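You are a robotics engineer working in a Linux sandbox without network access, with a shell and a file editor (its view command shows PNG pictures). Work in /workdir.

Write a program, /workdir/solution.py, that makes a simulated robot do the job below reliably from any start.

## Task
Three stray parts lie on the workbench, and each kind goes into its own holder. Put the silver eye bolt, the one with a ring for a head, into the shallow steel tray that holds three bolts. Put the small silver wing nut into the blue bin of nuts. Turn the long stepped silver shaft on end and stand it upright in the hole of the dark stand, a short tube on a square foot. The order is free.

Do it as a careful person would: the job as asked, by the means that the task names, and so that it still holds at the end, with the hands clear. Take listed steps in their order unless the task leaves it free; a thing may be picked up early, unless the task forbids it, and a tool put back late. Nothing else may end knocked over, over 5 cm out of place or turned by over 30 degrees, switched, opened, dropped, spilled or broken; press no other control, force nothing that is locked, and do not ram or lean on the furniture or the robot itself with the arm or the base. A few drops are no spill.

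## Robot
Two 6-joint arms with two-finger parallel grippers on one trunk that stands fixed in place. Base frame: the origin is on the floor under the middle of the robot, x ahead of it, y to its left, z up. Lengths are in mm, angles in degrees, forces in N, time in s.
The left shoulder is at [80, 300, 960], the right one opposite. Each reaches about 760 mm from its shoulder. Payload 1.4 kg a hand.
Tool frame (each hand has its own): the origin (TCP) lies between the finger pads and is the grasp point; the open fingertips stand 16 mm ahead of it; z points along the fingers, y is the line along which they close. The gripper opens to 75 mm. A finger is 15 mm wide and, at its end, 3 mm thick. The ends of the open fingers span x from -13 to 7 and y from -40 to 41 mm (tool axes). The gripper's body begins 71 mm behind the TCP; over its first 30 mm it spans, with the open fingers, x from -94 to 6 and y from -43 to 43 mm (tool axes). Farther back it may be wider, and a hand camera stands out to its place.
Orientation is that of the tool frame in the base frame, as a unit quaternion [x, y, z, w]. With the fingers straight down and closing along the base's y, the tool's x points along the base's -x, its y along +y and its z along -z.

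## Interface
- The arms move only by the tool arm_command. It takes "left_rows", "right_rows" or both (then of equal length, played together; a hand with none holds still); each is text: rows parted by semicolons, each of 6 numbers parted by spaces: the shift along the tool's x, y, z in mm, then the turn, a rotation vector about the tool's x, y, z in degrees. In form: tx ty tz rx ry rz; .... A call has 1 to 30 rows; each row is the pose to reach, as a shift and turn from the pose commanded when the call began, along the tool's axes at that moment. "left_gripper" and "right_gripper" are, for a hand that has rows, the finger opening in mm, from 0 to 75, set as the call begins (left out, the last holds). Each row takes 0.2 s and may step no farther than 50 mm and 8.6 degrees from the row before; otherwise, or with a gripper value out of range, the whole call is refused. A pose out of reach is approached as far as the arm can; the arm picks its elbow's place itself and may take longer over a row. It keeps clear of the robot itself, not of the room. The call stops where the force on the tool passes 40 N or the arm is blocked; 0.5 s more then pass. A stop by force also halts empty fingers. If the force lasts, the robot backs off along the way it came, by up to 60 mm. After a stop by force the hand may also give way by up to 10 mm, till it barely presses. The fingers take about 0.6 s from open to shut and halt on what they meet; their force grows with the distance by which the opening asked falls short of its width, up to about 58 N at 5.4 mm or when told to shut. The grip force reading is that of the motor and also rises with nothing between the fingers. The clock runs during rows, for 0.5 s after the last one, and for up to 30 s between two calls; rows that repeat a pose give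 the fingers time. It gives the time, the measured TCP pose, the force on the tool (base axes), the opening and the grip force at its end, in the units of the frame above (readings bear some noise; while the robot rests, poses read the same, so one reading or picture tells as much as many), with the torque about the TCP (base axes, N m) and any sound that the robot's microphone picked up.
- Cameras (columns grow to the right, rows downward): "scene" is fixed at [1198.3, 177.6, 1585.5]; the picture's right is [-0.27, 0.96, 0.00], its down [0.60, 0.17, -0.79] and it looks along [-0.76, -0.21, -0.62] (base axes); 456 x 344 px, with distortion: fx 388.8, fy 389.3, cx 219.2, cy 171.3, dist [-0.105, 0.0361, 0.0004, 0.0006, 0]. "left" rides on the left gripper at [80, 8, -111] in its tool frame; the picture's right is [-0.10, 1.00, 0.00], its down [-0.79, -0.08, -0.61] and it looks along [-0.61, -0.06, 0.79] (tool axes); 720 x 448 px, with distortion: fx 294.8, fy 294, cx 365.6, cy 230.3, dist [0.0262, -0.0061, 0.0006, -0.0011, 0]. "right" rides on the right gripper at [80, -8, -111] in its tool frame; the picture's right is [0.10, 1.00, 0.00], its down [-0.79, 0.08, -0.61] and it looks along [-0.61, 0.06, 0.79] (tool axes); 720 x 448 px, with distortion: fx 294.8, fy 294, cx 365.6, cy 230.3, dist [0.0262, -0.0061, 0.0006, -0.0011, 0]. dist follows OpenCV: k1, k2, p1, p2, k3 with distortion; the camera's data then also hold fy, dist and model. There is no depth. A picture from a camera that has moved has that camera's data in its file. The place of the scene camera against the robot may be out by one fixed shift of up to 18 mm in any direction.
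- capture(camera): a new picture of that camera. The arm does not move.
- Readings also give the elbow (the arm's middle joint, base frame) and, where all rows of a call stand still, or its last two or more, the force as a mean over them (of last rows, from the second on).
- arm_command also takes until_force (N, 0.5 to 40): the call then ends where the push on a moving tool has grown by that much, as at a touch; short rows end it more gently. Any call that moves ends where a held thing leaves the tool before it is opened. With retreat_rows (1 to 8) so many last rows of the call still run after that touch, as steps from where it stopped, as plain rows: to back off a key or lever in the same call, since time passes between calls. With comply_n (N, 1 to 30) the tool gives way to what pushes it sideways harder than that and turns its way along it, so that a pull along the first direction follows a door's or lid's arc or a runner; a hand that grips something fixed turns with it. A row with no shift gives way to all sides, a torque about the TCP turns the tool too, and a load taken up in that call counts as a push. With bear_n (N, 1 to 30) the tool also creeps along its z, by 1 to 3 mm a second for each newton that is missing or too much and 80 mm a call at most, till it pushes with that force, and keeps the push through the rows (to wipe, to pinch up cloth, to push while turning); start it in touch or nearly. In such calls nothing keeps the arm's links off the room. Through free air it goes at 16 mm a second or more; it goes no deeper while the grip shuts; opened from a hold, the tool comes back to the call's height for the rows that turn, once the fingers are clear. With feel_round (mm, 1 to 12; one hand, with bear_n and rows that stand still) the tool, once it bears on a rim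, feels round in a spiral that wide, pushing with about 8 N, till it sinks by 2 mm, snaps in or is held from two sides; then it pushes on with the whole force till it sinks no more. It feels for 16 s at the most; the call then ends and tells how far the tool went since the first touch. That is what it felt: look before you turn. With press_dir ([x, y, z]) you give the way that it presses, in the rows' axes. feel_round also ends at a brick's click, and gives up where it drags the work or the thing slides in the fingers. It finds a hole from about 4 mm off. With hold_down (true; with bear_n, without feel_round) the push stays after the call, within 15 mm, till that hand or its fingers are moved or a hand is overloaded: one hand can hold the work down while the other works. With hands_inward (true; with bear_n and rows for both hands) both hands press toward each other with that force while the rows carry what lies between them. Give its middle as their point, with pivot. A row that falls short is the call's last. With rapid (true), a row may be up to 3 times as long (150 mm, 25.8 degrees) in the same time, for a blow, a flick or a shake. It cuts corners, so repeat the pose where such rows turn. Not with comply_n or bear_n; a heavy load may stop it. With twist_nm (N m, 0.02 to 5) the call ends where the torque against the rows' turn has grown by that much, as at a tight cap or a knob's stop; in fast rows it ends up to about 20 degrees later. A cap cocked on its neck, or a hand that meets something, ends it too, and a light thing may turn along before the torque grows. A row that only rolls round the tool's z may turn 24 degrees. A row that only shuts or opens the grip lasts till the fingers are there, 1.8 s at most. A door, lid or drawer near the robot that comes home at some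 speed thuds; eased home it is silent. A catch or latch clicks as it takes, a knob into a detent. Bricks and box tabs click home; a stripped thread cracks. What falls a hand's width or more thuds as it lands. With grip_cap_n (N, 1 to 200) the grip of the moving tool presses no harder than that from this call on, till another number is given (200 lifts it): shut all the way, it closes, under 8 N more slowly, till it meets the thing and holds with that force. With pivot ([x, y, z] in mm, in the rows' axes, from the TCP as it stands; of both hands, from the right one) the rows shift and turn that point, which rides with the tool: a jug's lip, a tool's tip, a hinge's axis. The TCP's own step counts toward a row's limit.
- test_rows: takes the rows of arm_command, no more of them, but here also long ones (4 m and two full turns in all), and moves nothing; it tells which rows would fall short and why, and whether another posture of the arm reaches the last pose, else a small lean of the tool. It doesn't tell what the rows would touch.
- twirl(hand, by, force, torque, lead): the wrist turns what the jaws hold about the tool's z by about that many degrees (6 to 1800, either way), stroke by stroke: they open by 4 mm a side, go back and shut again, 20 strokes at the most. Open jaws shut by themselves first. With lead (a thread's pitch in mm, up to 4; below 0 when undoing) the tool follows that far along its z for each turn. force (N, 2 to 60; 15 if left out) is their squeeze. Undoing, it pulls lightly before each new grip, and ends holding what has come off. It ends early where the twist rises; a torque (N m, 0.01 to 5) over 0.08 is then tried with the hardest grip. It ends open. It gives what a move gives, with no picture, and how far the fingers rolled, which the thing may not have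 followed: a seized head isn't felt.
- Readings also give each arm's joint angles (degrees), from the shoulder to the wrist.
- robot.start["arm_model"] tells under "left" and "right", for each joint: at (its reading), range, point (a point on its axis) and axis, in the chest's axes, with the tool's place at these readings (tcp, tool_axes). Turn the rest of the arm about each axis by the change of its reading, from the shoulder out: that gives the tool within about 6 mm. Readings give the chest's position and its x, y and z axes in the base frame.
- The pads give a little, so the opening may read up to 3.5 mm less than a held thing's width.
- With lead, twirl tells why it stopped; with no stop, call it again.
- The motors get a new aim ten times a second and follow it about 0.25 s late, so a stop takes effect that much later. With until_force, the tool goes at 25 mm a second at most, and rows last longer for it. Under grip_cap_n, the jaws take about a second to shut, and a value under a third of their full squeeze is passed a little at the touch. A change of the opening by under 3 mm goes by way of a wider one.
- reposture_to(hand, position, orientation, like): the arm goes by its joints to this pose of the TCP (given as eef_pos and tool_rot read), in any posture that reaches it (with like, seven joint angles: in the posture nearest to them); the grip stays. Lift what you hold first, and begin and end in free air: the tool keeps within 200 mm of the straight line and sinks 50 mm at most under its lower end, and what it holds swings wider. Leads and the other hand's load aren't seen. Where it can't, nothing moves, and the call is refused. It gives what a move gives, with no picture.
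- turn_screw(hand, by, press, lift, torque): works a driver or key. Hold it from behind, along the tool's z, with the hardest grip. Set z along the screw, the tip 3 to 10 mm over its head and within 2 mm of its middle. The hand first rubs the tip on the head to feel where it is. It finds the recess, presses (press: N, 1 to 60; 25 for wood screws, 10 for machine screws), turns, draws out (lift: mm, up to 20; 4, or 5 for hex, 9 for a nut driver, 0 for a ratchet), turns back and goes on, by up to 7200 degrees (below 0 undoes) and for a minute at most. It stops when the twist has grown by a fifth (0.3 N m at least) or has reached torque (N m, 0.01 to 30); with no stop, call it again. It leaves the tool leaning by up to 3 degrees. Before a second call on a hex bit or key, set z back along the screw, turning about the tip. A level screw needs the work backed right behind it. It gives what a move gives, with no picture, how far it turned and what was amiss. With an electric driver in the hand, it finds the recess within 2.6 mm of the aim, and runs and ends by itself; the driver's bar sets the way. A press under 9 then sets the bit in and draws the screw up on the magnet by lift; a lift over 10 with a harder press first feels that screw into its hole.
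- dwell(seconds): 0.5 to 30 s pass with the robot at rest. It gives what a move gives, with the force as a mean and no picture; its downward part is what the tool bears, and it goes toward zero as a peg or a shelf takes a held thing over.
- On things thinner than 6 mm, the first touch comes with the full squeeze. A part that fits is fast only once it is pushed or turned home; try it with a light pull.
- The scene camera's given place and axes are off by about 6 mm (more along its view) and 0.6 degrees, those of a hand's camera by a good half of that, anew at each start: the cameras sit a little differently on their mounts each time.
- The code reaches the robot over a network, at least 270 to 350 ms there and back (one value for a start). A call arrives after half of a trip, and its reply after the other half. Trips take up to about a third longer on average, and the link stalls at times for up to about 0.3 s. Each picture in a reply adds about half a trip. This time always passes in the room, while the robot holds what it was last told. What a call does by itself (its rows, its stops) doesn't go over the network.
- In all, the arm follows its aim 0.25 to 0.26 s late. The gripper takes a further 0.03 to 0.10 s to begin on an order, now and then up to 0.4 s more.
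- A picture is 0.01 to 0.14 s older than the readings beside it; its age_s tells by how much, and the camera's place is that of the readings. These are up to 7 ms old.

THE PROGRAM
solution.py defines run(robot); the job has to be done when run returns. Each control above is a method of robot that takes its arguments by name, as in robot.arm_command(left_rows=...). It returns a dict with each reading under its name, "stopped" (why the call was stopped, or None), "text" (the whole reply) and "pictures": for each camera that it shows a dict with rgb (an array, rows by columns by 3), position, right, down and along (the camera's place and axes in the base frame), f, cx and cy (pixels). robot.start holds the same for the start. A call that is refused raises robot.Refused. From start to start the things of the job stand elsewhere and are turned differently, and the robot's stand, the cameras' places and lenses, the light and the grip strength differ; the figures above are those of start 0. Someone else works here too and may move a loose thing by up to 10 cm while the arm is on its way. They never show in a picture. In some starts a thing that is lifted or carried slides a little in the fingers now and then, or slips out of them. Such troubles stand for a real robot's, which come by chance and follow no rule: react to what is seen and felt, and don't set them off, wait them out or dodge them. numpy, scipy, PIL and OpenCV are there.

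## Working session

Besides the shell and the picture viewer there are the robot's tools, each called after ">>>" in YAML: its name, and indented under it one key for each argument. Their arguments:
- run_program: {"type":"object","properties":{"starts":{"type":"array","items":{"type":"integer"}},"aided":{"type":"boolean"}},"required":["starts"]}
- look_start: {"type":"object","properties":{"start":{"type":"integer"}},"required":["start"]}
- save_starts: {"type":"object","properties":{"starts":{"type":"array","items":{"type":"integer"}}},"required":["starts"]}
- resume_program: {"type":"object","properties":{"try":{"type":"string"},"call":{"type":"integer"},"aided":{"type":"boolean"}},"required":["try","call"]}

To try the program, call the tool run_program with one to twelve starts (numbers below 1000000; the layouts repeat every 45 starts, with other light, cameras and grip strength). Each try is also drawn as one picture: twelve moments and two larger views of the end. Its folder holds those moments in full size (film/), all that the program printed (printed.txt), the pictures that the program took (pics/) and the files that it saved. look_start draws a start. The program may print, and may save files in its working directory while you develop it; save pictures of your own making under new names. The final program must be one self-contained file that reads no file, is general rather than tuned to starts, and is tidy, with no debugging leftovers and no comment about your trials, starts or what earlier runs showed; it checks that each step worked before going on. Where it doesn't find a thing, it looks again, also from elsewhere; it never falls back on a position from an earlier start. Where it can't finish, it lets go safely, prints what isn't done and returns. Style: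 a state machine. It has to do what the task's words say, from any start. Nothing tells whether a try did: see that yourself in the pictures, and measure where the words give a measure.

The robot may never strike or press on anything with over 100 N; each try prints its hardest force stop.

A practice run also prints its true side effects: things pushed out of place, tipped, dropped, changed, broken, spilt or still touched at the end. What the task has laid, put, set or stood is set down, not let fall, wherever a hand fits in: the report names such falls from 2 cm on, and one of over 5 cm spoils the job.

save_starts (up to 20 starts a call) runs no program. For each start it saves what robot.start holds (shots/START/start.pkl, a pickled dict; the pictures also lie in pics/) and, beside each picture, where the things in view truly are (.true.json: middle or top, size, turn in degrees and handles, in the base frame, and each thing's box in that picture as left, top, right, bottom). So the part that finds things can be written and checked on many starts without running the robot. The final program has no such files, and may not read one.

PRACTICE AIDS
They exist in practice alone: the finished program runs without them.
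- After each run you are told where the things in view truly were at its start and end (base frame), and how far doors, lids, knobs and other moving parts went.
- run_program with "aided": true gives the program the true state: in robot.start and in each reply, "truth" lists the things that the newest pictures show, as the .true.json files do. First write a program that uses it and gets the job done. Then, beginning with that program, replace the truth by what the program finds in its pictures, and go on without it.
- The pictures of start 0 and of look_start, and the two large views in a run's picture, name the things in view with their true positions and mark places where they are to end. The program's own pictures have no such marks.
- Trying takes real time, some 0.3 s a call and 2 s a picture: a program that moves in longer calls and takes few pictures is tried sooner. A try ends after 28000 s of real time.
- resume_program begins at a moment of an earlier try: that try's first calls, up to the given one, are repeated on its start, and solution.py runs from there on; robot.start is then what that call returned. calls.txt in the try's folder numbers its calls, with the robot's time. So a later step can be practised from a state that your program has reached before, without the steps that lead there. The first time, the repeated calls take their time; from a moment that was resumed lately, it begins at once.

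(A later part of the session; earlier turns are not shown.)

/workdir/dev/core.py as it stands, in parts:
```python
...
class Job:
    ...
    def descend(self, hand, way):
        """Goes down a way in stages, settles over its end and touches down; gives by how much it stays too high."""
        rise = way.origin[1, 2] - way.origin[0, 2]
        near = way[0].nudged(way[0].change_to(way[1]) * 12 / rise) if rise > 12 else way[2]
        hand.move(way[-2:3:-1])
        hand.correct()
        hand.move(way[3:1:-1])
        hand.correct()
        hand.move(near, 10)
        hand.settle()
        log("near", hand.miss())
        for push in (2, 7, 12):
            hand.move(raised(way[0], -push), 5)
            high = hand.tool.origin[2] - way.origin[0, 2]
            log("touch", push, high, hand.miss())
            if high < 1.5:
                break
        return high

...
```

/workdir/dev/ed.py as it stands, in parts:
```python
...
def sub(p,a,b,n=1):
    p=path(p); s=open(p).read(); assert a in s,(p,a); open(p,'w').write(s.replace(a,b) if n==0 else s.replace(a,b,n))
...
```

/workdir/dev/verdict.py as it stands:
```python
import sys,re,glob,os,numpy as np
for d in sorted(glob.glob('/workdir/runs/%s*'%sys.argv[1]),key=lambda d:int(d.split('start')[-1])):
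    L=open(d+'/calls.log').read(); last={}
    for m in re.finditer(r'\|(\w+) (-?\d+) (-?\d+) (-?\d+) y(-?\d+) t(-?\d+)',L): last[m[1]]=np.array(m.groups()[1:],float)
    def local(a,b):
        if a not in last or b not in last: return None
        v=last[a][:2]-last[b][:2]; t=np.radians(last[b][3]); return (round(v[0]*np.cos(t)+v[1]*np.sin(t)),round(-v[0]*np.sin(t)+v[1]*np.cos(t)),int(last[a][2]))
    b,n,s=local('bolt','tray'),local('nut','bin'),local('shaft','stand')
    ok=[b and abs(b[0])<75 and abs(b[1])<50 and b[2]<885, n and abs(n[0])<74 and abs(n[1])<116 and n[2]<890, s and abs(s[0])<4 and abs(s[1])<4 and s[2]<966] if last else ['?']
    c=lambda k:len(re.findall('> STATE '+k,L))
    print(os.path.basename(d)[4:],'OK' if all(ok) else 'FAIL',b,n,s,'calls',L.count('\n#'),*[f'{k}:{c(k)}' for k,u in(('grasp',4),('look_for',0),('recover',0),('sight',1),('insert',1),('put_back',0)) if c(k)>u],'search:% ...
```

```bash
cd /workdir && dev/py - <<'E'
from ed import *
sub('70',"for push in (2, 7, 12):","for push in (2, 7, 13, 19):")
E
python build.py && cat src/50_plan.py
```

```text
# ---------------------------------------------------------------- planning

@dataclass(eq=False)
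class Pinch:
    """How a thing may be gripped across the x axis of a site on it, and which grips suit its job best.

    A choice of grip holds the place along that axis, heading, tilt, bank and how far the tool stays back.
    The fields give the opening before and the widths in the grip, the limits of the choice, and an extra cost.
    """
    opening: float
    widths: tuple
    along: tuple
    bite: float
    askew: float
    bank: float = 0.0
    back: float = 0.0
    ideals: tuple = ((8, 0, 28, 0, 0), (8, 180, 28, 0, 0))
    site: Frame = Frame()
    risk: float = 0.0

    @property
    def ranges(self):
        return [self.along, (-90, 270), (-35, 50), (-self.bank, self.bank), (0, self.back)]

    @property
    def loose(self):
        return self.widths[1] + 6


PINCHES = {
    "eye bolt": Pinch(40, (4, 10), (5, 22), 12, 27),
    "wing nut": Pinch(44, (7, 16), (0, 0), 9, 32),
    "shaft": Pinch(46, (23, 38), (-8, 3), 1, 2, 10, 7, (
        (2, 180, -8, 0, 0), (2, 180, -8, -3, 0), (-2, 180, -3, -2, 4), (-8, 180, 6, -2, 7), (-8, 180, -1, -2, 7)))}
SHIFT_PINCHES = {
    "eye bolt": [PINCHES["eye bolt"], Pinch(24, (4, 10), (0, 30), 12, 15, 25, risk=3)]
    + [Pinch(50, (27, 36), (0, 0), 12, 8, site=Frame((-26.3, 0, 0), turn(2, yaw)), risk=2) for yaw in (-30, 0, 30)],
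    "wing nut": [PINCHES["wing nut"], Pinch(24, (7, 16), (0, 0), 9, 12, 25, risk=3),
                 Pinch(56, (30, 43), (0, 0), 9, 8, site=Frame(axes=turn(2, 90)), risk=3)],
    "shaft": [PINCHES["shaft"], Pinch(42, (21, 28), (58, 80), 2, 3, 15)],
    "bin": [Pinch(44, (1, 8), (-half, half), 6, 3, 3, site=Frame((x, y, 113), turn(2, yaw)))
            for x, y, yaw, half in ((0, 114, 0, 48), (72, 0, 90, 85), (-72, 0, 90, 85))]}
HOLDERS = {"eye bolt": "tray", "wing nut": "bin", "shaft": "stand"}
GRIP, REST = np.s_[..., :5], np.s_[..., 5:]
HOLE_BOTTOM, HOLE_DEPTH, HOLE_PLAY = 8.0, 40.0, 2.6
MOST_SLIDE, MOST_LEAN = 17.0, 9.0
SOUND, HOPELESS = 8.0, 40.0


def attitude(heading, tilt, bank=0.0):
    """Axes of a tool that points down, tilted towards a heading and banked about it."""
    return turn(2, heading) @ turn(0, bank) @ turn(1, 180 - tilt)


def lowest_tip(tools, opening):
    tips = np.array([(x, side * (opening / 2 + 2), 16) for x in (-8, 5.5) for side in (1, -1)])
    return tools.place(tips)[..., 2].min(-1)


def raised(frames, heights):
    return frames.shifted(np.multiply.outer(heights, UP))


def shortfall(value, wanted, unit):
    return (np.maximum(wanted - value, 0) / unit) ** 2


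def upright(stand, heading, height, lean=0.0):
    """Poses of the shaft with its round end at a height over the bottom of the stand's hole, leant to the heading."""
    hole = Frame(stand.pose.origin, turn(2, heading) @ turn(1, 90 + lean))
    return raised(hole, HOLE_BOTTOM + height) @ SHAFT_FOOT.inverse()


def seating(choice):
    """Heading, the way left to slide and lean of the shaft when it is let go; the more it leans, the less deep it gets."""
    lean = np.clip(choice[..., 2], 0, MOST_LEAN)
    rest = np.maximum(np.clip(choice[..., 1], 0, MOST_SLIDE), HOLE_DEPTH - HOLE_PLAY / np.radians(lean + 0.01))
    return choice[..., 0], rest, lean


def grip_poses(thing, pinch, choice):
    """Tool poses for choices of grip, the thing as it then lies in the tool, and the cost of each."""
    along, heading, tilt, bank, back = np.moveaxis(choice, -1, 0)
    along, bank, back = np.clip(along, *pinch.along), np.clip(bank, -pinch.bank, pinch.bank), np.clip(back, 0, pinch.back)
    straight = np.round(heading / 180) * 180
    middle = np.stack(np.broadcast_arrays(along, *thing.shape.centre[1:]), -1)
    tools = [thing.pose @ pinch.site @ Frame(middle, attitude(angle, tilt, bank)) @ Frame(np.multiply.outer(-pinch.bite - back, UP))
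             for angle in (heading, straight)]
    rise = np.maximum(thing.pose.origin[..., 2] - lowest_tip(tools[0], pinch.opening), 0)
    cost = ((heading - straight) / pinch.askew) ** 4 + (tilt / 42) ** 4 + (rise / 4) ** 2 + (bank / 15) ** 2 + (back / 8) ** 2
    return raised(tools[0], rise), Thing(thing.shape, raised(tools[1], rise).inverse() @ thing.pose), cost + pinch.risk


class Planner:
    """Rates and chooses the poses and paths of one arm among the things and the other arm.

    Paths and viewpoints also keep above a floor: the bench, or the top of things whose place is not known.
    """

    def __init__(self, arm, things, other_arm, floor=BENCH):
        self.arm, self.other_arm, self.floor = arm, other_arm, floor
        self.obstacles = [Thing(replace(thing.shape, solids=thing.shape.solids[1:]), thing.pose)
                          if thing.shape in CONTENTS else thing for thing in things]
        self.random = np.random.default_rng(0)

    def gaps(self, middles, radii):
        """Distances of balls from the nearest thing, as far as they are small."""
        low = middles[..., 2] - radii < BENCH + 240
        points = middles[low]
        nearest = np.full(len(points), 80.0)
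        for thing in self.obstacles:
            near = np.flatnonzero(abs(points[:, 0] - thing.pose.origin[0]) < thing.shape.reach + 45)
            near = near[abs(points[near, 1] - thing.pose.origin[1]) < thing.shape.reach + 45]
            nearest[near] = np.minimum(nearest[near], thing.distance(points[near]))
        gaps = np.full(low.shape, 80.0)
        gaps[low] = nearest
        return gaps - radii

    def strain(self, tools):
        return shortfall(self.arm.slack(tools), 7, 2.2)

    def cost(self, tools, opening, loads=()):
        """Cost of working poses, with loads given as balls, for nearness to things and to the joints' limits."""
        cost = self.strain(tools)
        fair = cost < 12
        middles, radii = self.arm.balls(tools[fair], opening)
        gaps = [np.minimum(self.gaps(middles, radii), middles[..., 2] - BENCH - radii + 14 * (radii < 5))]
        gaps = np.concatenate(gaps + [self.gaps(places[fair], sizes) for places, sizes in loads], -1)
        crowding = shortfall(gaps, 11, 4) + 3 * np.maximum(3 - gaps, 0)
        cost[fair] += np.minimum((crowding ** 3).sum(-1) ** (1 / 3), 100)
        return cost + 100 * ~fair

    def clearances(self, tools, opening, held=None):
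        """Least distances of the arm and its load from the things, from the floor and from the other arm."""
        middles, radii = self.arm.balls(tools, opening, held)
        floor = np.where(middles[..., 0] + radii > AREA[0], self.floor, BENCH)
        stout, (others, sizes) = (radii > 10) | (radii < 2), self.other_arm
        between = [(length(middles[..., stout, :] - other) - radii[stout]).min(-1) - size - 15
                   for other, size in zip(others, sizes) if not 2 <= size <= 10]
        return np.array([self.gaps(middles, radii).min(-1), (middles[..., 2] - floor - radii).min(-1), np.min(between, 0)])

    def scatter(self, ranges, count):
        low, high = np.array(ranges, float).T
        return self.random.uniform(low, high, (count, len(low))), (high - low) / 9

    def taking(self, part, pinch, choice):
        tools, held, cost = grip_poses(part, pinch, choice)
        tips = Arm.HAND[Arm.HAND[:, 3] < 3]
        *closing, (places, radii) = [(tools.place(tips[:, :3] + np.outer(tips[:, 4], (0, width, 0))), tips[:, 3])
                                     for width in np.linspace(pinch.widths[0], pinch.opening, 4)]
        cost += shortfall((part.distance(places) - radii).min(-1), 7, 1.5)
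        return tools, held, cost + self.cost(tools, pinch.opening, closing)

    def laying(self, held, box, choice):
        """Tool poses that lay a held part into a box, for choices of x, y, heading, tilt, bank and fall."""
        shape, opening = held.shape, PINCHES[held.shape.name].loose
        x, y = np.clip(choice[:, :2], 15 - box.shape.floor[:2], box.shape.floor[:2] - 15).T
        heading, tilt, bank, fall = choice[:, 2:].T
        floor = box.pose.origin[2] + box.shape.floor[2]
        tools = Frame(box.pose.place(np.c_[x, y, x * 0]), attitude(heading, tilt, bank))
        tools = tools.shifted(tools.origin - held.at(tools).centre)
        middles, radii = held.at(tools).balls
        lowest = np.minimum(lowest_tip(tools, opening) + 2, (middles[..., 2] - radii).min(-1))
        tools = raised(tools, floor + np.maximum(fall, 0) - lowest)
        part = held.at(tools)
        drop = part.centre[:, 2] - floor - shape.centre[2]
        flat = Frame(part.centre - np.outer(drop, UP), turn(2, part.pose.yaw)) @ Frame(-np.array(shape.centre))
        cost = shortfall(-drop, 0, 14) + (bank / 45) ** 2
        return tools, cost + self.cost(tools, opening, [part.balls, Thing(shape, flat).balls])

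    def standing(self, held, stand, choice):
        """Tool poses that stand the held shaft in its hole, for choices of seating."""
        heading, rest, lean = seating(choice)
        tools = upright(stand, heading, rest, lean) @ held.pose.inverse()
        hover = raised(tools, HOLE_DEPTH + 10 - rest)
        cost = rest / 8 + lean / 3 + (lean / 5) ** 2 + (self.arm.joints(tools)[:, 4] / 60) ** 2
        return tools, cost + self.cost(tools, PINCHES["shaft"].opening) + self.strain(hover)

    def placing(self, held, holder, choice):
        """Tool poses that put a held part into its holder, and their cost."""
        return (self.standing if holder.shape is STAND else self.laying)(held, holder, choice)

    def place_choices(self, holder):
        if holder.shape is STAND:
            return self.scatter([(0, 360), (-10, MOST_SLIDE), (-MOST_LEAN, MOST_LEAN + 2)], 6000)
        x, y = holder.shape.floor[:2] - 15
        return self.scatter([(-x, x), (-y, y), (-130, 130), (-25, 60), (-40, 40), (-20, 40)], 15000)

    def place(self, held, holder, near=None):
        """The best choice for putting a held part into its holder, anywhere or near a given one, and its cost."""
        tries, spread = self.place_choices(holder)
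        if near is not None:
            tries, spread = near + self.random.standard_normal((300, len(near))) * spread / 6, spread / 4
        return evolve(lambda choice: self.placing(held, holder, choice)[1], tries, spread, 9, 20, 20)

    def grips(self, thing, pinch):
        """A hundred promising choices of grip, the best first, their spread and their least cost."""
        tries, spread = self.scatter(pinch.ranges, 4000)
        tries[:, 1] = np.round(tries[:, 1] / 180) * 180 + self.random.normal(0, pinch.askew, len(tries))
        spread[1] = pinch.askew / 2
        costs = self.taking(thing, pinch, tries)[2]
        return tries[np.argsort(costs)[:100]], spread, costs.min()

    def ideals(self, part, holder):
        """The ideal grips on a part, each with the cost of putting the part so held into its holder."""
        pinch = PINCHES[part.shape.name]
        grips = np.array(pinch.ideals, float)
        return [(grip, self.place(grip_poses(part, pinch, grip)[1], holder)[1]) for grip in grips]

    def job(self, part, holder):
        """The best choices of grip and of place for bringing a part to its holder, and their cost."""
        pinch = PINCHES[part.shape.name]

        def whole(choice):
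            held, cost = self.taking(part, pinch, choice[GRIP])[1:]
            torque = part.shape.weight * (choice[:, 0] - part.shape.centre[0])
            return cost + (torque / 60) ** 2 + self.placing(held, holder, choice[REST])[1]

        grips, grip_spread, least = self.grips(part, pinch)
        if least > HOPELESS:
            return None, np.inf
        places, spread = self.place_choices(holder)
        which = np.arange(len(places)) % len(grips)
        held, costs = self.taking(part, pinch, grips)[1:]
        costs = costs[which] + self.placing(Thing(part.shape, held.pose[which]), holder, places)[1]
        tries = np.c_[grips[which], places][np.argsort(costs)[:40]]
        return evolve(whole, tries, np.r_[grip_spread, spread], 11, 30, 20)

    def pinches(self, part):
        """The two best ways of gripping a part in order to shift it."""
        return sorted(SHIFT_PINCHES[part.shape.name], key=lambda pinch: self.grips(part, pinch)[2])[:2]

    def shift(self, part, pinch, taker, ideals, bench):
        """The best choices of grip and of x, y and yaw for moving a part to where the taker grips it well."""
        dragged, final = part.shape is SHAFT, PINCHES[part.shape.name]
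        least_rest = min(rest for grip, rest in ideals)
        ideals = [(grip, rest - least_rest) for grip, rest in ideals if rest < least_rest + 4]

        def whole(choice):
            held, cost = self.taking(part, pinch, choice[GRIP])[1:]
            there = Thing(part.shape, slide(part.pose, choice[REST]))
            cost += self.cost(there.pose @ held.pose.inverse(), pinch.opening, [there.balls])
            cost += np.min([taker.taking(there, final, np.tile(grip, (len(choice), 1)))[2] + rest for grip, rest in ideals], 0)
            middles, radii = there.balls
            margin = (bench.margin(middles) - radii).min(-1)
            cost += shortfall(margin, 25, 8) + shortfall(margin, 8, 0.5)
            for share in (0.25, 0.5, 0.75) if dragged else ():
                passing = Thing(part.shape, slide(part.pose, choice[REST] * share))
                cost += shortfall(self.gaps(*passing.balls).min(-1), 0, 1)
            return cost + length(choice[REST] * (1, 1, 2)) / (40 if dragged else 200)

        grips, grip_spread, least = self.grips(part, pinch)
        if least > HOPELESS:
            return None, np.inf
        most = np.array((90, 120, 50) if dragged else (150, 220, 90))
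        moves, spread = self.scatter(np.c_[-most, most], 2000)
        moves *= self.random.uniform(0.2, 1, (len(moves), 1))
        tries = np.c_[grips[np.arange(len(moves)) % len(grips)], moves]
        return evolve(whole, tries, np.r_[grip_spread, spread], 9, 15, 20)

    def draw(self, box, pinch, move):
        """The best choice of grip for sliding a box by x, y and yaw, and its cost."""
        there = Thing(box.shape, slide(box.pose, move))

        def whole(choice):
            tools, held, cost = self.taking(box, pinch, choice)
            middles, radii = self.arm.balls(tools, pinch.opening)
            cost += shortfall((box.distance(middles) - radii).min(-1), 10, 3)
            return cost + self.cost(there.pose @ held.pose.inverse(), pinch.opening)

        choice, cost = evolve(whole, *self.grips(box, pinch)[:2], 8)
        return np.r_[choice, move], cost + shortfall(self.gaps(*there.balls).min(), 5, 2)

    def way_out(self, tool, opening, held, height):
        """Tool poses from a working pose up by a height, along the roomiest of several ways."""
        back, lean = table((0, 0.4, 0.8), (0, 0.06, 0.12, 0.2))
        steps = np.linspace(0, height, 9)[:, None, None]
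        outward = (tool.origin - self.arm.base) * (1, 1, 0)
        way = UP + np.outer(back, tool.axes[:, 2] * (1, 1, 0)) / min(tool.axes[2, 2], -0.5)
        swing = steps * np.outer(lean, np.cross(outward / length(outward), UP))
        tools = Frame(tool.origin + steps * way, spin(swing.reshape(-1, 3)).reshape(9, -1, 3, 3) @ tool.axes)
        cost = self.cost(tools, opening, [] if held is None else [held.at(tools).balls]).mean(0) + lean + 0.2 * abs(back - 0.4)
        return tools[:, cost.argmin()]

    def route(self, start, end, opening, held):
        """Corners of a path between two joint vectors, and whether it is clear.

        It is lifted at the shoulder as far as is needed, and takes other detours where that is not enough.
        """
        def corners(detours):
            path = np.tile([start, start, end, end], (len(detours), 1, 1))
            low, high = np.minimum(self.arm.limits[:, 0] + 5, path[:, 1:3]), np.maximum(self.arm.limits[:, 1] - 5, path[:, 1:3])
            path[:, 1:3] = np.clip(path[:, 1:3] + detours.reshape(-1, 2, 6), low, high)
            return path

        def survey(detours):
            path = corners(detours)
            legs = travel_between(path[:, :-1], path[:, 1:]) + 1e-6
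            run = np.linspace(0, legs.sum(-1), 33)[..., None] - legs.cumsum(-1) + legs
            q = start + (np.clip(run / legs, 0, 1)[..., None] * np.diff(path, axis=1)).sum(-2)
            return self.clearances(self.arm.true_tool(q), opening, held), legs.sum(-1)

        def cost(detours):
            gaps, way = survey(detours)
            return (shortfall(gaps, 35, 8) + shortfall(gaps, 15, 1)).sum(0).mean(0) * (1 + way / 200) + way / 300

        def is_clear(detour, wanted):
            gaps = survey(detour[None])[0][..., 0]
            log("route", detour, gaps.min(1), gaps[:, 0], gaps[:, -1])
            return all(gaps.min(1) > np.minimum(gaps[:, [0, -1]].min(1) - 3, wanted))

        tries = np.zeros((36, 12))
        tries[:, 1], tries[:, 7] = table(*[(0, -4, -9, -15, -22, -30)] * 2)
        detour = tries[cost(tries).argmin()]
        if not is_clear(detour, 20):
            spread = np.tile((12, 10, 15, 25, 20, 35), 2)
            tries = np.vstack([tries, detour + self.random.standard_normal((150, 12)) * spread])
            detour = evolve(cost, tries, spread / 2, 5, 6, 15)[0]
        return corners(detour[None])[0, 1:], is_clear(detour, 6)

    def viewpoint(self, start, points, distance, slope, earlier):
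        """A tool pose near a start whose camera sees the points from about that far and steep, unlike earlier views; its cost."""
        middle = points.mean(0)

        def cameras(choice):
            bearing, steep, far, roll, up, side = choice.T
            sight = turn(2, bearing) @ turn(1, 90 + steep)
            aside = turn(2, roll) @ turn(0, -np.clip(up, 12, 26)) @ turn(1, np.clip(side, -25, 25))
            return Frame(middle - sight[..., 2] * far[:, None], sight @ aside)

        def cost(choice):
            camera = cameras(choice)
            tools = camera @ self.arm.seat().inverse()
            cost = self.strain(tools) + ((choice[:, 1] - slope) / 25) ** 2 + ((choice[:, 2] - distance) / 80) ** 2
            cost += travel_between(start, self.arm.joints(tools)) / 500
            sight = (camera.origin - middle) / abs(choice[:, 2:3])
            for view in earlier:
                cost += 5 * np.exp(4 * (sight @ (view.camera.origin - middle) / length(view.camera.origin - middle) - 1))
            fair = np.argsort(cost)[:400]
            eyes = camera.origin[fair, None]
            hidden = np.any([thing.hides(points + 0 * eyes, eyes) & (thing.distance(points) > 1) for thing in self.obstacles], 0)
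            hidden = hidden.mean(-1)
            others, sizes = self.other_arm
            beside = length(np.cross(others - middle, sight[fair, None])) - sizes
            hidden += np.any((beside < 10) & (sight[fair] @ (others - middle).T > 45), -1)
            cost[fair] += 15 * hidden + shortfall(self.clearances(tools[fair], OPEN).min(0), 35, 6) - 1000
            return cost + 1000

        tries, spread = self.scatter([(-130, 130), (10, 88), (distance - 50, distance + 150), (-180, 180), (12, 26), (-25, 25)], 8000)
        choice, least = evolve(cost, tries, spread / 2, 4, 8, 20)
        return cameras(choice[None])[0] @ self.arm.seat().inverse(), least
```

>>> run_program:
  starts: [28,29,30,31,33,34,35,36]
  aided: true

```text
start 28: the program ran to its end; ended at 640 s after 234 calls; force stops 0; side effects: none; picture: runs/021_start28/film.png
truly, at the start (base frame, mm): eye bolt middle [520.0, 110.0, 864.0], turned 0.0 degrees; bolt tray middle [620.0, 250.0, 874.0], turned 0.0 degrees; wing nut middle [604.0, 33.0, 870.0], turned -146.0 degrees; parts bin middle [659.0, -187.0, 922.0], turned 78.0 degrees; layshaft middle [529.0, 230.0, 876.0], turned -94.0 degrees; shaft stand middle [802.0, 140.0, 884.0], turned 78.0 degrees; flange bolt middle [601.0, 223.0, 872.0], turned 0.0 degrees; flange bolt middle [611.0, 250.0, 872.0], turned 0.0 degrees; flange bolt middle [621.0, 277.0, 872.0], turned 0.0 degrees; synchro ring middle [785.0, 330.0, 864.0], turned -90.0 degrees; idler gear middle [790.0, 230.0, 874.0], turned -90.0 degrees; right workbench drawer middle [737.0, -99.0, 735.0], slid to 0.0 (shut 0.0, open 565.0); round pump cover middle [798.0, 440.0, 867.0], turned -90.0 degrees
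truly, at the end (base frame, mm): eye bolt middle [661.0, 251.0, 868.0], turned 64.0 degrees; bolt tray middle [621.0, 250.0, 874.0], turned 0.0 degrees; parts bin middle [659.0, -187.0, 922.0], turned 78.0 degrees; layshaft middle [800.0, 140.0, 963.0], turned -18.0 degrees; shaft stand middle [800.0, 140.0, 884.0], turned 78.0 degrees; flange bolt middle [611.0, 255.0, 871.0], turned -4.0 degrees; flange bolt middle [601.0, 228.0, 871.0], turned -4.0 degrees; flange bolt middle [621.0, 272.0, 871.0], turned 4.0 degrees; nut middle [725.0, -164.0, 868.0], turned 124.0 degrees
truly, parts that move: right workbench drawer slides from 0 (shut) to 565 (open) mm: 0 at the start, 0 to 0 on the way, 0 at the end; ball bearing inner race turns from 0 (shut) to 360 (open) degrees: -0 at the start, -0 to -0 on the way, -0 at the end; dowel pin slides from 0 (shut) to 10 (open) mm: 0 at the start, 0 to 0 on the way, 0 at the end
All three parts are in their holders.

start 29: the program ran to its end; ended at 708 s after 236 calls; force stops 0; side effects: none; picture: runs/021_start29/film.png
truly, at the start (base frame, mm): eye bolt middle [570.0, 60.0, 864.0], turned 0.0 degrees; bolt tray middle [670.0, 200.0, 874.0], turned 0.0 degrees; wing nut middle [618.0, -25.0, 870.0], turned -102.0 degrees; parts bin middle [705.0, -212.0, 922.0], turned -111.0 degrees; layshaft middle [579.0, 180.0, 876.0], turned -94.0 degrees; shaft stand middle [709.0, 35.0, 884.0], turned 154.0 degrees; nut middle [637.0, -224.0, 868.0], turned -65.0 degrees; nut middle [660.0, -235.0, 868.0], turned 4.0 degrees; flange bolt middle [661.0, 200.0, 872.0], turned 0.0 degrees; flange bolt middle [671.0, 227.0, 872.0], turned 0.0 degrees; flange bolt middle [651.0, 173.0, 872.0], turned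 0.0 degrees; synchro ring middle [835.0, 280.0, 864.0], turned -90.0 degrees; right workbench drawer middle [787.0, -149.0, 735.0], slid to 0.0 (shut 0.0, open 565.0)
truly, at the end (base frame, mm): eye bolt middle [716.0, 199.0, 868.0], turned 65.0 degrees; bolt tray middle [672.0, 201.0, 874.0], turned 1.0 degrees; wing nut middle [662.0, -188.0, 874.0], turned 173.0 degrees; parts bin middle [705.0, -212.0, 922.0], turned -111.0 degrees; layshaft middle [710.0, 35.0, 963.0], turned -18.0 degrees; shaft stand middle [709.0, 35.0, 884.0], turned 154.0 degrees; nut middle [637.0, -224.0, 868.0], turned -65.0 degrees; nut middle [660.0, -235.0, 868.0], turned 4.0 degrees; flange bolt middle [673.0, 222.0, 871.0], turned 5.0 degrees; flange bolt middle [653.0, 179.0, 871.0], turned -4.0 degrees; flange bolt middle [663.0, 195.0, 871.0], turned 4.0 degrees; nut middle [688.0, -161.0, 868.0], turned -42.0 degrees
truly, parts that move: right workbench drawer slides from 0 (shut) to 565 (open) mm: 0 at the start, 0 to 0 on the way, 0 at the end; ball bearing inner race turns from 0 (shut) to 360 (open) degrees: -0 at the start, -0 to -0 on the way, -0 at the end
All three parts are in their holders.

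start 30: the program ran to its end; ended at 530 s after 172 calls; force stops 0; side effects: none; picture: runs/021_start30/film.png
truly, at the start (base frame, mm): eye bolt middle [570.0, 110.0, 864.0], turned 0.0 degrees; bolt tray middle [670.0, 250.0, 874.0], turned 0.0 degrees; wing nut middle [659.0, 109.0, 870.0], turned 63.0 degrees; parts bin middle [632.0, -61.0, 922.0], turned 81.0 degrees; layshaft middle [579.0, 230.0, 876.0], turned -94.0 degrees; shaft stand middle [750.0, 94.0, 884.0], turned 107.0 degrees; flange bolt middle [651.0, 223.0, 872.0], turned 0.0 degrees; flange bolt middle [661.0, 250.0, 872.0], turned 0.0 degrees; flange bolt middle [671.0, 277.0, 872.0], turned 0.0 degrees; nut middle [585.0, -98.0, 868.0], turned -72.0 degrees; nut middle [615.0, -102.0, 868.0], turned -141.0 degrees; nut middle [660.0, -107.0, 868.0], turned 150.0 degrees; nut middle [684.0, -110.0, 868.0], turned 81.0 degrees; synchro ring middle [835.0, 330.0, 864.0], turned -90.0 degrees
truly, at the end (base frame, mm): eye bolt middle [713.0, 248.0, 868.0], turned 62.0 degrees; bolt tray middle [670.0, 250.0, 874.0], turned 0.0 degrees; wing nut middle [659.0, 109.0, 870.0], turned 63.0 degrees; parts bin middle [632.0, -61.0, 922.0], turned 81.0 degrees; layshaft middle [751.0, 93.0, 963.0], turned -7.0 degrees; shaft stand middle [750.0, 94.0, 884.0], turned 107.0 degrees; flange bolt middle [651.0, 218.0, 871.0], turned 5.0 degrees; flange bolt middle [661.0, 245.0, 871.0], turned 4.0 degrees; flange bolt middle [671.0, 272.0, 871.0], turned 5.0 degrees; nut middle [585.0, -98.0, 868.0], turned -72.0 degrees; nut middle [615.0, -102.0, 868.0], turned -141.0 degrees; nut middle [660.0, -107.0, 868.0], turned 150.0 degrees; nut middle [684.0, -110.0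, 868.0], turned 81.0 degrees
truly, parts that move: ball bearing inner race turns from 0 (shut) to 360 (open) degrees: -0 at the start, -0 to -0 on the way, -0 at the end; right workbench drawer slides from 0 (shut) to 565 (open) mm: 0 at the start, 0 to 0 on the way, 0 at the end
Not done: the wing nut is not in the bin: no hand can get at it

start 31: the program ran to its end; ended at 782 s after 265 calls; force stops 0; side effects: chest eye bolt on the floor; picture: runs/021_start31/film.png
truly, at the start (base frame, mm): eye bolt middle [494.0, 54.0, 864.0], turned -87.0 degrees; bolt tray middle [620.0, 250.0, 874.0], turned 0.0 degrees; wing nut middle [575.0, 65.0, 870.0], turned -28.0 degrees; parts bin middle [643.0, -162.0, 922.0], turned 149.0 degrees; layshaft middle [529.0, 230.0, 876.0], turned -94.0 degrees; shaft stand middle [781.0, 99.0, 884.0], turned -83.0 degrees; flange bolt middle [601.0, 223.0, 872.0], turned 0.0 degrees; flange bolt middle [611.0, 250.0, 872.0], turned 0.0 degrees; flange bolt middle [621.0, 277.0, 872.0], turned 0.0 degrees; nut middle [660.0, -220.0, 868.0], turned -3.0 degrees; nut middle [637.0, -163.0, 868.0], turned -49.0 degrees; nut middle [674.0, -193.0, 868.0], turned -72.0 degrees; nut middle [628.0, -114.0, 868.0], turned -96.0 degrees; nut middle [651.0, -139.0, 868.0], turned -119.0 degrees; nut middle [696.0, -153.0, 868.0], turned -142.0 degrees; synchro ring middle [785.0, 330.0, 864.0], turned -90.0 degrees
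truly, at the end (base frame, mm): bolt tray middle [621.0, 250.0, 874.0], turned 0.0 degrees; parts bin middle [644.0, -161.0, 922.0], turned 150.0 degrees; layshaft middle [781.0, 99.0, 963.0], turned -13.0 degrees; shaft stand middle [781.0, 99.0, 884.0], turned -83.0 degrees; flange bolt middle [611.0, 250.0, 872.0], turned 0.0 degrees; flange bolt middle [602.0, 223.0, 872.0], turned 0.0 degrees; flange bolt middle [622.0, 277.0, 872.0], turned 0.0 degrees; nut middle [661.0, -219.0, 868.0], turned -3.0 degrees; nut middle [638.0, -162.0, 868.0], turned -49.0 degrees; nut middle [675.0, -192.0, 868.0], turned -72.0 degrees; nut middle [629.0, -113.0, 868.0], turned -95.0 degrees; nut middle [652.0, -138.0, 868.0], turned -118.0 degrees; nut middle [697.0, -152.0, 868.0], turned -141.0 degrees
truly, parts that move: right workbench drawer slides from 0 (shut) to 565 (open) mm: 0 at the start, 0 to 0 on the way, 0 at the end; ball bearing inner race turns from 0 (shut) to 360 (open) degrees: -0 at the start, -0 to -0 on the way, -0 at the end
A move was stopped: stopped in row 10 (left hand): the held thing left the tool; the commanded pose is now the measured one
A move was stopped: stopped in row 9 (left hand): the held thing left the tool; the commanded pose is now the measured one
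All three parts are in their holders.

start 33: the program ran to its end; ended at 522 s after 185 calls; force stops 0; side effects: none; picture: runs/021_start33/film.png
truly, at the start (base frame, mm): eye bolt middle [521.0, 18.0, 864.0], turned 88.0 degrees; bolt tray middle [620.0, 200.0, 874.0], turned 0.0 degrees; wing nut middle [577.0, 11.0, 870.0], turned -140.0 degrees; parts bin middle [654.0, -199.0, 922.0], turned -133.0 degrees; layshaft middle [529.0, 180.0, 876.0], turned -94.0 degrees; shaft stand middle [728.0, 42.0, 884.0], turned -107.0 degrees; nut middle [586.0, -185.0, 868.0], turned -87.0 degrees; nut middle [604.0, -203.0, 868.0], turned -18.0 degrees; flange bolt middle [621.0, 227.0, 872.0], turned 0.0 degrees; flange bolt middle [611.0, 200.0, 872.0], turned 0.0 degrees; flange bolt middle [601.0, 173.0, 872.0], turned 0.0 degrees; nut middle [635.0, -234.0, 868.0], turned 51.0 degrees; nut middle [599.0, -154.0, 868.0], turned -110.0 degrees; nut middle [633.0, -186.0, 868.0], turned -41.0 degrees; nut middle [653.0, -205.0, 868.0], turned 28.0 degrees; nut middle [638.0, -129.0, 868.0], turned -133.0 degrees
truly, at the end (base frame, mm): eye bolt middle [659.0, 202.0, 868.0], turned -115.0 degrees; bolt tray middle [621.0, 200.0, 874.0], turned 0.0 degrees; wing nut middle [665.0, -175.0, 874.0], turned 132.0 degrees; parts bin middle [654.0, -199.0, 922.0], turned -133.0 degrees; layshaft middle [729.0, 42.0, 963.0], turned -21.0 degrees; shaft stand middle [728.0, 42.0, 884.0], turned -107.0 degrees; nut middle [586.0, -185.0, 868.0], turned -87.0 degrees; flange bolt middle [621.0, 232.0, 871.0], turned -4.0 degrees; nut middle [604.0, -203.0, 868.0], turned -18.0 degrees; flange bolt middle [611.0, 205.0, 871.0], turned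 -4.0 degrees; flange bolt middle [601.0, 178.0, 871.0], turned -4.0 degrees; nut middle [635.0, -234.0, 868.0], turned 51.0 degrees; nut middle [599.0, -154.0, 868.0], turned -110.0 degrees; nut middle [633.0, -186.0, 868.0], turned -41.0 degrees; nut middle [653.0, -205.0, 868.0], turned 28.0 degrees; nut middle [638.0, -129.0, 868.0], turned -133.0 degrees
truly, parts that move: ball bearing inner race turns from 0 (shut) to 360 (open) degrees: -0 at the start, -0 to -0 on the way, -0 at the end
All three parts are in their holders.

start 34: the program ran to its end; ended at 587 s after 221 calls; force stops 0; side effects: none; picture: runs/021_start34/film.png
truly, at the start (base frame, mm): eye bolt middle [588.0, 14.0, 864.0], turned 126.0 degrees; bolt tray middle [620.0, 200.0, 874.0], turned 0.0 degrees; wing nut middle [523.0, -1.0, 870.0], turned 94.0 degrees; parts bin middle [572.0, -222.0, 922.0], turned 26.0 degrees; layshaft middle [529.0, 180.0, 876.0], turned -94.0 degrees; shaft stand middle [728.0, 64.0, 884.0], turned -71.0 degrees; nut middle [528.0, -232.0, 868.0], turned 165.0 degrees; nut middle [562.0, -293.0, 868.0], turned 27.0 degrees; flange bolt middle [621.0, 227.0, 872.0], turned 0.0 degrees; flange bolt middle [611.0, 200.0, 872.0], turned 0.0 degrees; flange bolt middle [601.0, 173.0, 872.0], turned 0.0 degrees; synchro ring middle [785.0, 280.0, 864.0], turned -90.0 degrees; right workbench drawer middle [737.0, -149.0, 735.0], slid to 0.0 (shut 0.0, open 565.0); idler gear middle [790.0, 180.0, 874.0], turned -90.0 degrees; thrust washer middle [778.0, 503.0, 862.0], turned -90.0 degrees
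truly, at the end (base frame, mm): eye bolt middle [666.0, 202.0, 868.0], turned -115.0 degrees; bolt tray middle [621.0, 200.0, 874.0], turned 0.0 degrees; parts bin middle [572.0, -222.0, 922.0], turned 27.0 degrees; layshaft middle [729.0, 64.0, 963.0], turned -14.0 degrees; shaft stand middle [728.0, 64.0, 884.0], turned -71.0 degrees; nut middle [528.0, -232.0, 868.0], turned 165.0 degrees; flange bolt middle [621.0, 232.0, 871.0], turned -4.0 degrees; flange bolt middle [611.0, 205.0, 871.0], turned -4.0 degrees; flange bolt middle [601.0, 178.0, 871.0], turned -4.0 degrees
truly, parts that move: right workbench drawer slides from 0 (shut) to 565 (open) mm: 0 at the start, 0 to 0 on the way, 0 at the end; dowel pin slides from 0 (shut) to 10 (open) mm: 0 at the start, 0 to 0 on the way, 0 at the end; ball bearing inner race turns from 0 (shut) to 360 (open) degrees: -0 at the start, -0 to -0 on the way, -0 at the end
All three parts are in their holders.

start 35: the program ran to its end; ended at 644 s after 210 calls; force stops 0; side effects: none; picture: runs/021_start35/film.png
truly, at the start (base frame, mm): eye bolt middle [520.0, 110.0, 864.0], turned 0.0 degrees; bolt tray middle [620.0, 250.0, 874.0], turned 0.0 degrees; wing nut middle [608.0, 70.0, 870.0], turned -107.0 degrees; parts bin middle [636.0, -129.0, 922.0], turned -87.0 degrees; layshaft middle [529.0, 230.0, 876.0], turned -94.0 degrees; shaft stand middle [753.0, 120.0, 884.0], turned -144.0 degrees; flange bolt middle [601.0, 223.0, 872.0], turned 0.0 degrees; flange bolt middle [611.0, 250.0, 872.0], turned 0.0 degrees; flange bolt middle [621.0, 277.0, 872.0], turned 0.0 degrees; nut middle [579.0, -168.0, 868.0], turned -41.0 degrees; nut middle [565.0, -137.0, 868.0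], turned -64.0 degrees; nut middle [605.0, -168.0, 868.0], turned 28.0 degrees; nut middle [612.0, -135.0, 868.0], turned 5.0 degrees; nut middle [575.0, -92.0, 868.0], turned -87.0 degrees; nut middle [648.0, -167.0, 868.0], turned 97.0 degrees; nut middle [599.0, -90.0, 868.0], turned -18.0 degrees
truly, at the end (base frame, mm): eye bolt middle [664.0, 256.0, 868.0], turned 65.0 degrees; bolt tray middle [621.0, 250.0, 874.0], turned 0.0 degrees; wing nut middle [627.0, -105.0, 874.0], turned -160.0 degrees; parts bin middle [636.0, -129.0, 922.0], turned -87.0 degrees; layshaft middle [752.0, 121.0, 963.0], turned -7.0 degrees; shaft stand middle [753.0, 120.0, 884.0], turned -145.0 degrees; flange bolt middle [611.0, 256.0, 871.0], turned -4.0 degrees; flange bolt middle [601.0, 229.0, 871.0], turned -4.0 degrees; flange bolt middle [621.0, 282.0, 871.0], turned -4.0 degrees; nut middle [579.0, -168.0, 868.0], turned -41.0 degrees; nut middle [565.0, -137.0, 868.0], turned -64.0 degrees; nut middle [605.0, -168.0, 868.0], turned 28.0 degrees; nut middle [612.0, -135.0, 868.0], turned 5.0 degrees; nut middle [575.0, -92.0, 868.0], turned -87.0 degrees; nut middle [648.0, -167.0, 868.0], turned 97.0 degrees; nut middle [599.0, -90.0, 868.0], turned -18.0 degrees
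truly, parts that move: ball bearing inner race turns from 0 (shut) to 360 (open) degrees: -0 at the start, -0 to -0 on the way, -0 at the end
All three parts are in their holders.

start 36: the program ran to its end; ended at 585 s after 208 calls; force stops 0; side effects: none; picture: runs/021_start36/film.png
truly, at the start (base frame, mm): eye bolt middle [586.0, 70.0, 864.0], turned -85.0 degrees; bolt tray middle [620.0, 250.0, 874.0], turned 0.0 degrees; wing nut middle [509.0, 108.0, 870.0], turned -25.0 degrees; parts bin middle [592.0, -159.0, 922.0], turned -133.0 degrees; layshaft middle [529.0, 230.0, 876.0], turned -94.0 degrees; shaft stand middle [710.0, 91.0, 884.0], turned -146.0 degrees; flange bolt middle [601.0, 223.0, 872.0], turned 0.0 degrees; flange bolt middle [611.0, 250.0, 872.0], turned 0.0 degrees; flange bolt middle [621.0, 277.0, 872.0], turned 0.0 degrees; synchro ring middle [785.0, 330.0, 864.0], turned -90.0 degrees; idler gear middle [790.0, 230.0, 874.0], turned -90.0 degrees; right workbench drawer middle [737.0, -99.0, 735.0], slid to 0.0 (shut 0.0, open 565.0); round pump cover middle [798.0, 440.0, 867.0], turned -90.0 degrees
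truly, at the end (base frame, mm): eye bolt middle [670.0, 249.0, 868.0], turned 65.0 degrees; bolt tray middle [620.0, 250.0, 874.0], turned 0.0 degrees; parts bin middle [592.0, -159.0, 922.0], turned -133.0 degrees; layshaft middle [708.0, 92.0, 963.0], turned -18.0 degrees; shaft stand middle [707.0, 92.0, 884.0], turned -146.0 degrees; flange bolt middle [611.0, 250.0, 872.0], turned 0.0 degrees; flange bolt middle [601.0, 223.0, 872.0], turned 0.0 degrees; flange bolt middle [621.0, 277.0, 872.0], turned 0.0 degrees
truly, parts that move: right workbench drawer slides from 0 (shut) to 565 (open) mm: 0 at the start, 0 to 0 on the way, 0 at the end; ball bearing inner race turns from 0 (shut) to 360 (open) degrees: -0 at the start, -0 to -0 on the way, -0 at the end; dowel pin slides from 0 (shut) to 10 (open) mm: 0 at the start, 0 to 0 on the way, 0 at the end; vice jaw slides from 0 (shut) to 80 (open) mm: -0 at the start, -0 to -0 on the way, -0 at the end
All three parts are in their holders.
```

```bash
cd /workdir && python dev/verdict.py 021; dev/st 021_start31 | grep -vE "unmoved|route" | head -70; echo; dev/st 021_start30 | grep -vE "unmoved|route|held" | head -60
```

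```text
start28 OK (40, 1, 868) (-20, -83, 874) (0, 0, 963) calls 234 insert:2 search:0 drops ['8', '11']  
start29 OK (44, -3, 868) (-7, -49, 874) (-1, 0, 963) calls 236 grasp:5 search:0 drops ['8', '2']  
start30 FAIL (43, -2, 868) (172, 0, 870) (-1, -1, 963) calls 172 search:0 drops ['7']  
start31 OK (52, -17, 4) (-34, -93, 874) (0, 0, 963) calls 265 grasp:5 look_for:2 recover:2 search:4 drops ['2']  
start33 OK (38, 2, 868) (-25, -8, 874) (0, 1, 963) calls 185 search:0 drops ['11', '6']  
start34 OK (45, 2, 868) (21, 63, 874) (0, 1, 963) calls 221 insert:2 search:0 drops ['9', '0']  
start35 OK (43, 6, 868) (-24, -8, 874) (0, -1, 963) calls 210 grasp:5 search:1 drops ['8', '7']  
start36 OK (50, -1, 868) (-6, 68, 874) (-1, 1, 963) calls 208 search:1 drops ['9', '4']  
> found <646.2 -160.4 860 y150 m0.38 v8> 0.49 <643.5 -161.1 860 y-31 m0.31 v8> 0.49
> search bin <646.2 -160.4 860 y150 m0.38 v8>
> found <782.0 100.6 860 y7 m0.46 v9> 0.55 <782.0 100.6 860 y8 m0.46 v9> 0.46
> search stand <782.0 100.6 860 y7 m0.46 v9>
> found <619.8 251.6 860 y-0 m0.45 v7> 0.71 <619.7 251.5 860 y-0 m0.45 v7> 0.58
> search tray <619.8 251.6 860 y-0 m0.45 v7>
> found <530.9 228.4 876 y-90 m0.34 v6> 0.61 <530.8 234.0 876 y90 m0.20 v6> 0.59
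> search shaft <530.9 228.4 876 y-90 m0.34 v6>
> found <495.6 63.5 864 y-88 m0.41 v5> 0.68 <495.6 63.5 864 y-88 m0.41 v5> 0.50
> search eye bolt <495.6 63.5 864 y-88 m0.41 v5>
> found <575.8 66.6 867 y146 m0.35 v5> 0.81 <576.1 66.1 867 y156 m0.35 v5> 0.79
> search wing nut <575.8 66.6 867 y146 m0.35 v5>
> STATE plan eye bolt
> direct left [17.7 9.1 21.4 0. 0. 39.9 -6.8 61.1 32.9 -16.9 -1. ] 1.61
> width 6.20
#33 l n 10 pos [500.4, 34.0, 942.9] w 0.1 38.2 stopped in row 10 (left hand): the held thing left the tool; the commanded pose is now the measured one
> STATE recover eye bolt
> STATE look_for eye bolt
> found <486.8 59.6 864 y-79 m0.39 v3> 0.65 <486.8 59.6 864 y-79 m0.39 v3> 0.45
> search eye bolt <486.8 59.6 864 y-79 m0.39 v3>
> STATE plan eye bolt
> direct left [9.8 3. 25.8 0. 0. 39.9 -6.8 60.2 38.9 -19.1 -0.4] 1.83
> width 6.30
> STATE carry eye bolt
#55 l n 28 cpu 7.8 pos [529.5, 94.5, 947.5] w 0.0 38.5 heard: thud stopped in row 9 (left hand): the held thing left the tool; the commanded pose is n
> STATE recover eye bolt
> STATE look_for eye bolt
> found <465.7 -82.5 864 y31 m0.05 v3> 0.33 <470.3 -101.6 864 y-22 m0.03 v2> 0.33
> search eye bolt None
> found <478.8 300.2 864 y-85 m0.14 v3> 0.28 <709.7 -34.6 864 y-50 m0.13 v3> 0.30
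> search eye bolt None
> found <457.9 -1.0 864 y100 m0.11 v5> 0.35 <757.0 224.9 864 y-167 m0.10 v8> 0.35
> search eye bolt None
> STATE check_box eye bolt
> lies in [569.8 226.7 870. ] <681.3 256.0 866 y-79 m0.25 v1> <659.5 279.5 866 y177 m0.20 v1> <584.8 222.2 866 y11 m0.16 v1>
> lies in [569.8 226.7 870. ] <681.2 256.0 866 y-79 m0.26 v1> <659.5 279.5 866 y177 m0.20 v1> <630.8 221.8 866 y-178 m0.17 v2>
> lies in [569.8 226.7 870. ] <651.8 284.6 866 y170 m0.21 v2> <641.6 247.8 866 y-177 m0.21 v3> <583.8 218.1 866 y-4 m0.21 v3> <641.3 275.1 866 y-175 m
> STATE plan wing nut
> direct right [0. 211.5 46.5 0. 0. -31.4 -84.6 43.7 48.9 -21.7 11.1] 4.49
> width 11.30
> STATE carry wing nut
> drop 2.91
> STATE check_box wing nut
> lies in [715.7 -103.4 870. ] <718.7 -101.3 871 y-150 m0.35 v1> <674.7 -61.2 871 y-30 m0.24 v1> <697.6 -74.5 871 y-29 m0.23 v1> <713.3 -86.3 870 y-64
> STATE plan shaft
> direct left None inf
> shift left [77.6 -0.9 3. 1.7 0. -26.7 29.3 6.9] 1.83
> width 24.80
> STATE drag shaft
> STATE let_lie shaft
> lies <508.4 255.7 876 y-84 m0.29 v3>
> STATE plan shaft
> direct left [0.3 180.4 -6.4 -10.3 3.2 173.5 -8.4 -6.9] 1.54
> width 32.70
> STATE raise_shaft shaft
> stand [174.6 -7. -7.2] 0.00
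> STATE sight shaft
> held 0.12/31 0.24/-5 0.24/-5 0.24/-5 0.19/-7 0.12/-19 0.08/-36 0.08/-36 0.10/-58 0.12/31 0.24/-5 0.25/-5 0.24/-5 0.24/-6 0.13/-19 0.13/-20 0.08/-36 
> hanging 0.25 [-0.1 -2.7 -5.4 0.2 0.7 0. ]
> stand [174.6 -3.3 -6.6] 0.00
> over [-0.8 0.2 -1.1 0.1 0. 0.1] 0.24 [-0.6 1.6 -2.9 0.4 -0.1 0. ]
> foot [0.4 1.9 46.2]
> over [0.2 0.1 -0.7 0.4 0.3 0.1] 0.25 [0. -1.7 1.9 0.2 -0.2 0. ]
> foot [0.8 -2. 50.5]
> over [0. -0.1 1. 0. 0.3 -0. ] 0.27 [-0.5 -1.7 -1.4 -0.4 0.4 -0. ]
> foot [-0.5 -2.2 45.7]
> over [-0.3 -0.1 -3.4 0.1 0.5 0. ] 0.27 [0.3 0.5 1.9 0. -0.4 0. ]
> foot [2.4 0.4 53.2]
> STATE insert shaft
> enter [-2.2 1.1 35.5]

> found <634.6 -59.5 860 y82 m0.43 v8> 0.50 <629.5 -59.3 860 y-99 m0.36 v9> 0.50
> search bin <634.6 -59.5 860 y82 m0.43 v8>
> found <749.1 95.7 860 y17 m0.48 v5> 0.46 <749.1 95.7 860 y17 m0.48 v5> 0.26
> search stand <749.1 95.7 860 y17 m0.48 v5>
> found <670.1 251.1 860 y0 m0.44 v7> 0.70 <670.1 251.1 860 y0 m0.44 v7> 0.54
> search tray <670.1 251.1 860 y0 m0.44 v7>
> found <578.8 227.8 876 y-90 m0.29 v7> 0.63 <577.1 233.7 876 y89 m0.17 v6> 0.62
> search shaft <578.8 227.8 876 y-90 m0.29 v7>
> found <561.8 111.3 864 y0 m0.41 v7> 0.70 <561.8 111.4 864 y1 m0.41 v7> 0.48
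> search eye bolt <561.8 111.3 864 y0 m0.41 v7>
> found <658.2 110.2 867 y67 m0.34 v5> 0.58 <658.2 110.1 867 y67 m0.33 v5> 0.59
> search wing nut <658.2 110.2 867 y67 m0.34 v5>
> STATE plan eye bolt
> direct left [22. -39.5 30.5 0. 0. 36.6 -6.1 57.2 41.3 -36.5 20.6] 15.43
> shift left [0. 2. 21.9 0. 0. 3.7 -17. -1.3] 2.85
> width 30.60
> STATE set_aside eye bolt
> STATE let_lie eye bolt
> lies <567.7 93.1 864 y-4 m0.36 v3>
> STATE plan eye bolt
> direct left [8.6 2. 29.2 0. 0. 37.3 -6.7 62.1 29.5 -34.6 -16.3] 1.90
> width 6.50
> STATE carry eye bolt
> drop 7.67
> STATE check_box eye bolt
> lies in [707.1 244.6 870. ] <706.4 242.2 866 y67 m0.27 v1> <706.5 242.2 866 y68 m0.27 v1> <646.3 210.3 866 y-168 m0.24 v1> <635.4 256.8 866 y-92 m0.
> STATE plan wing nut
> direct left [0. 311.9 49.7 0. 0. -19.1 -3.7 -74.8 47. 32.9 21.4] 59.49
> shift left [0. 181.6 44.8 0. 0. -131.4 -63.6 -17.6] 107.92
> STATE plan shaft
> direct left None inf
> shift left [72.1 180. -2.2 -10.8 0. -25.1 -9.7 3.1] 1.84
> width 25.60
> STATE drag shaft
> STATE let_lie shaft
> lies <558.1 219.8 876 y-87 m0.33 v3>
> STATE plan shaft
> direct left [1.9 180.6 -6.1 -13.2 4.4 173.6 -13.9 -7.7] 1.24
> width 32.70
> STATE raise_shaft shaft
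> stand [173.5 -7.5 -4.6] 0.00
> STATE sight shaft
> hanging 0.29 [-2.7 0.8 -7. 1. 0.8 -0. ]
> stand [173.6 -8.9 -7.9] 0.00
> over [0.2 0.1 0.9 -0.3 0.4 -0. ] 0.29 [-0.5 -0.6 1.6 -0.3 0.4 -0. ]
> foot [-0.7 -0.6 48.8]
> STATE insert shaft
> enter [-3.2 0.3 24. ]
> down [-0.1 -1.3 -0.9]
> STATE stand shaft
> borne [-1.7 -0.4 -4.5]
> STATE check_stand shaft
> standing 0.25 [0.2 -0.8 1.1 0.2 0.3 0. ]
> STATE plan wing nut
> direct left [0. 245.1 46.4 0. 0. -14.2 14.4 -87.3 49.6 29. 43.9] 46.44
> shift left [0. 180.7 45. 0. 0. -128.4 -63.1 -20.4] 107.29
> STATE finish None
```

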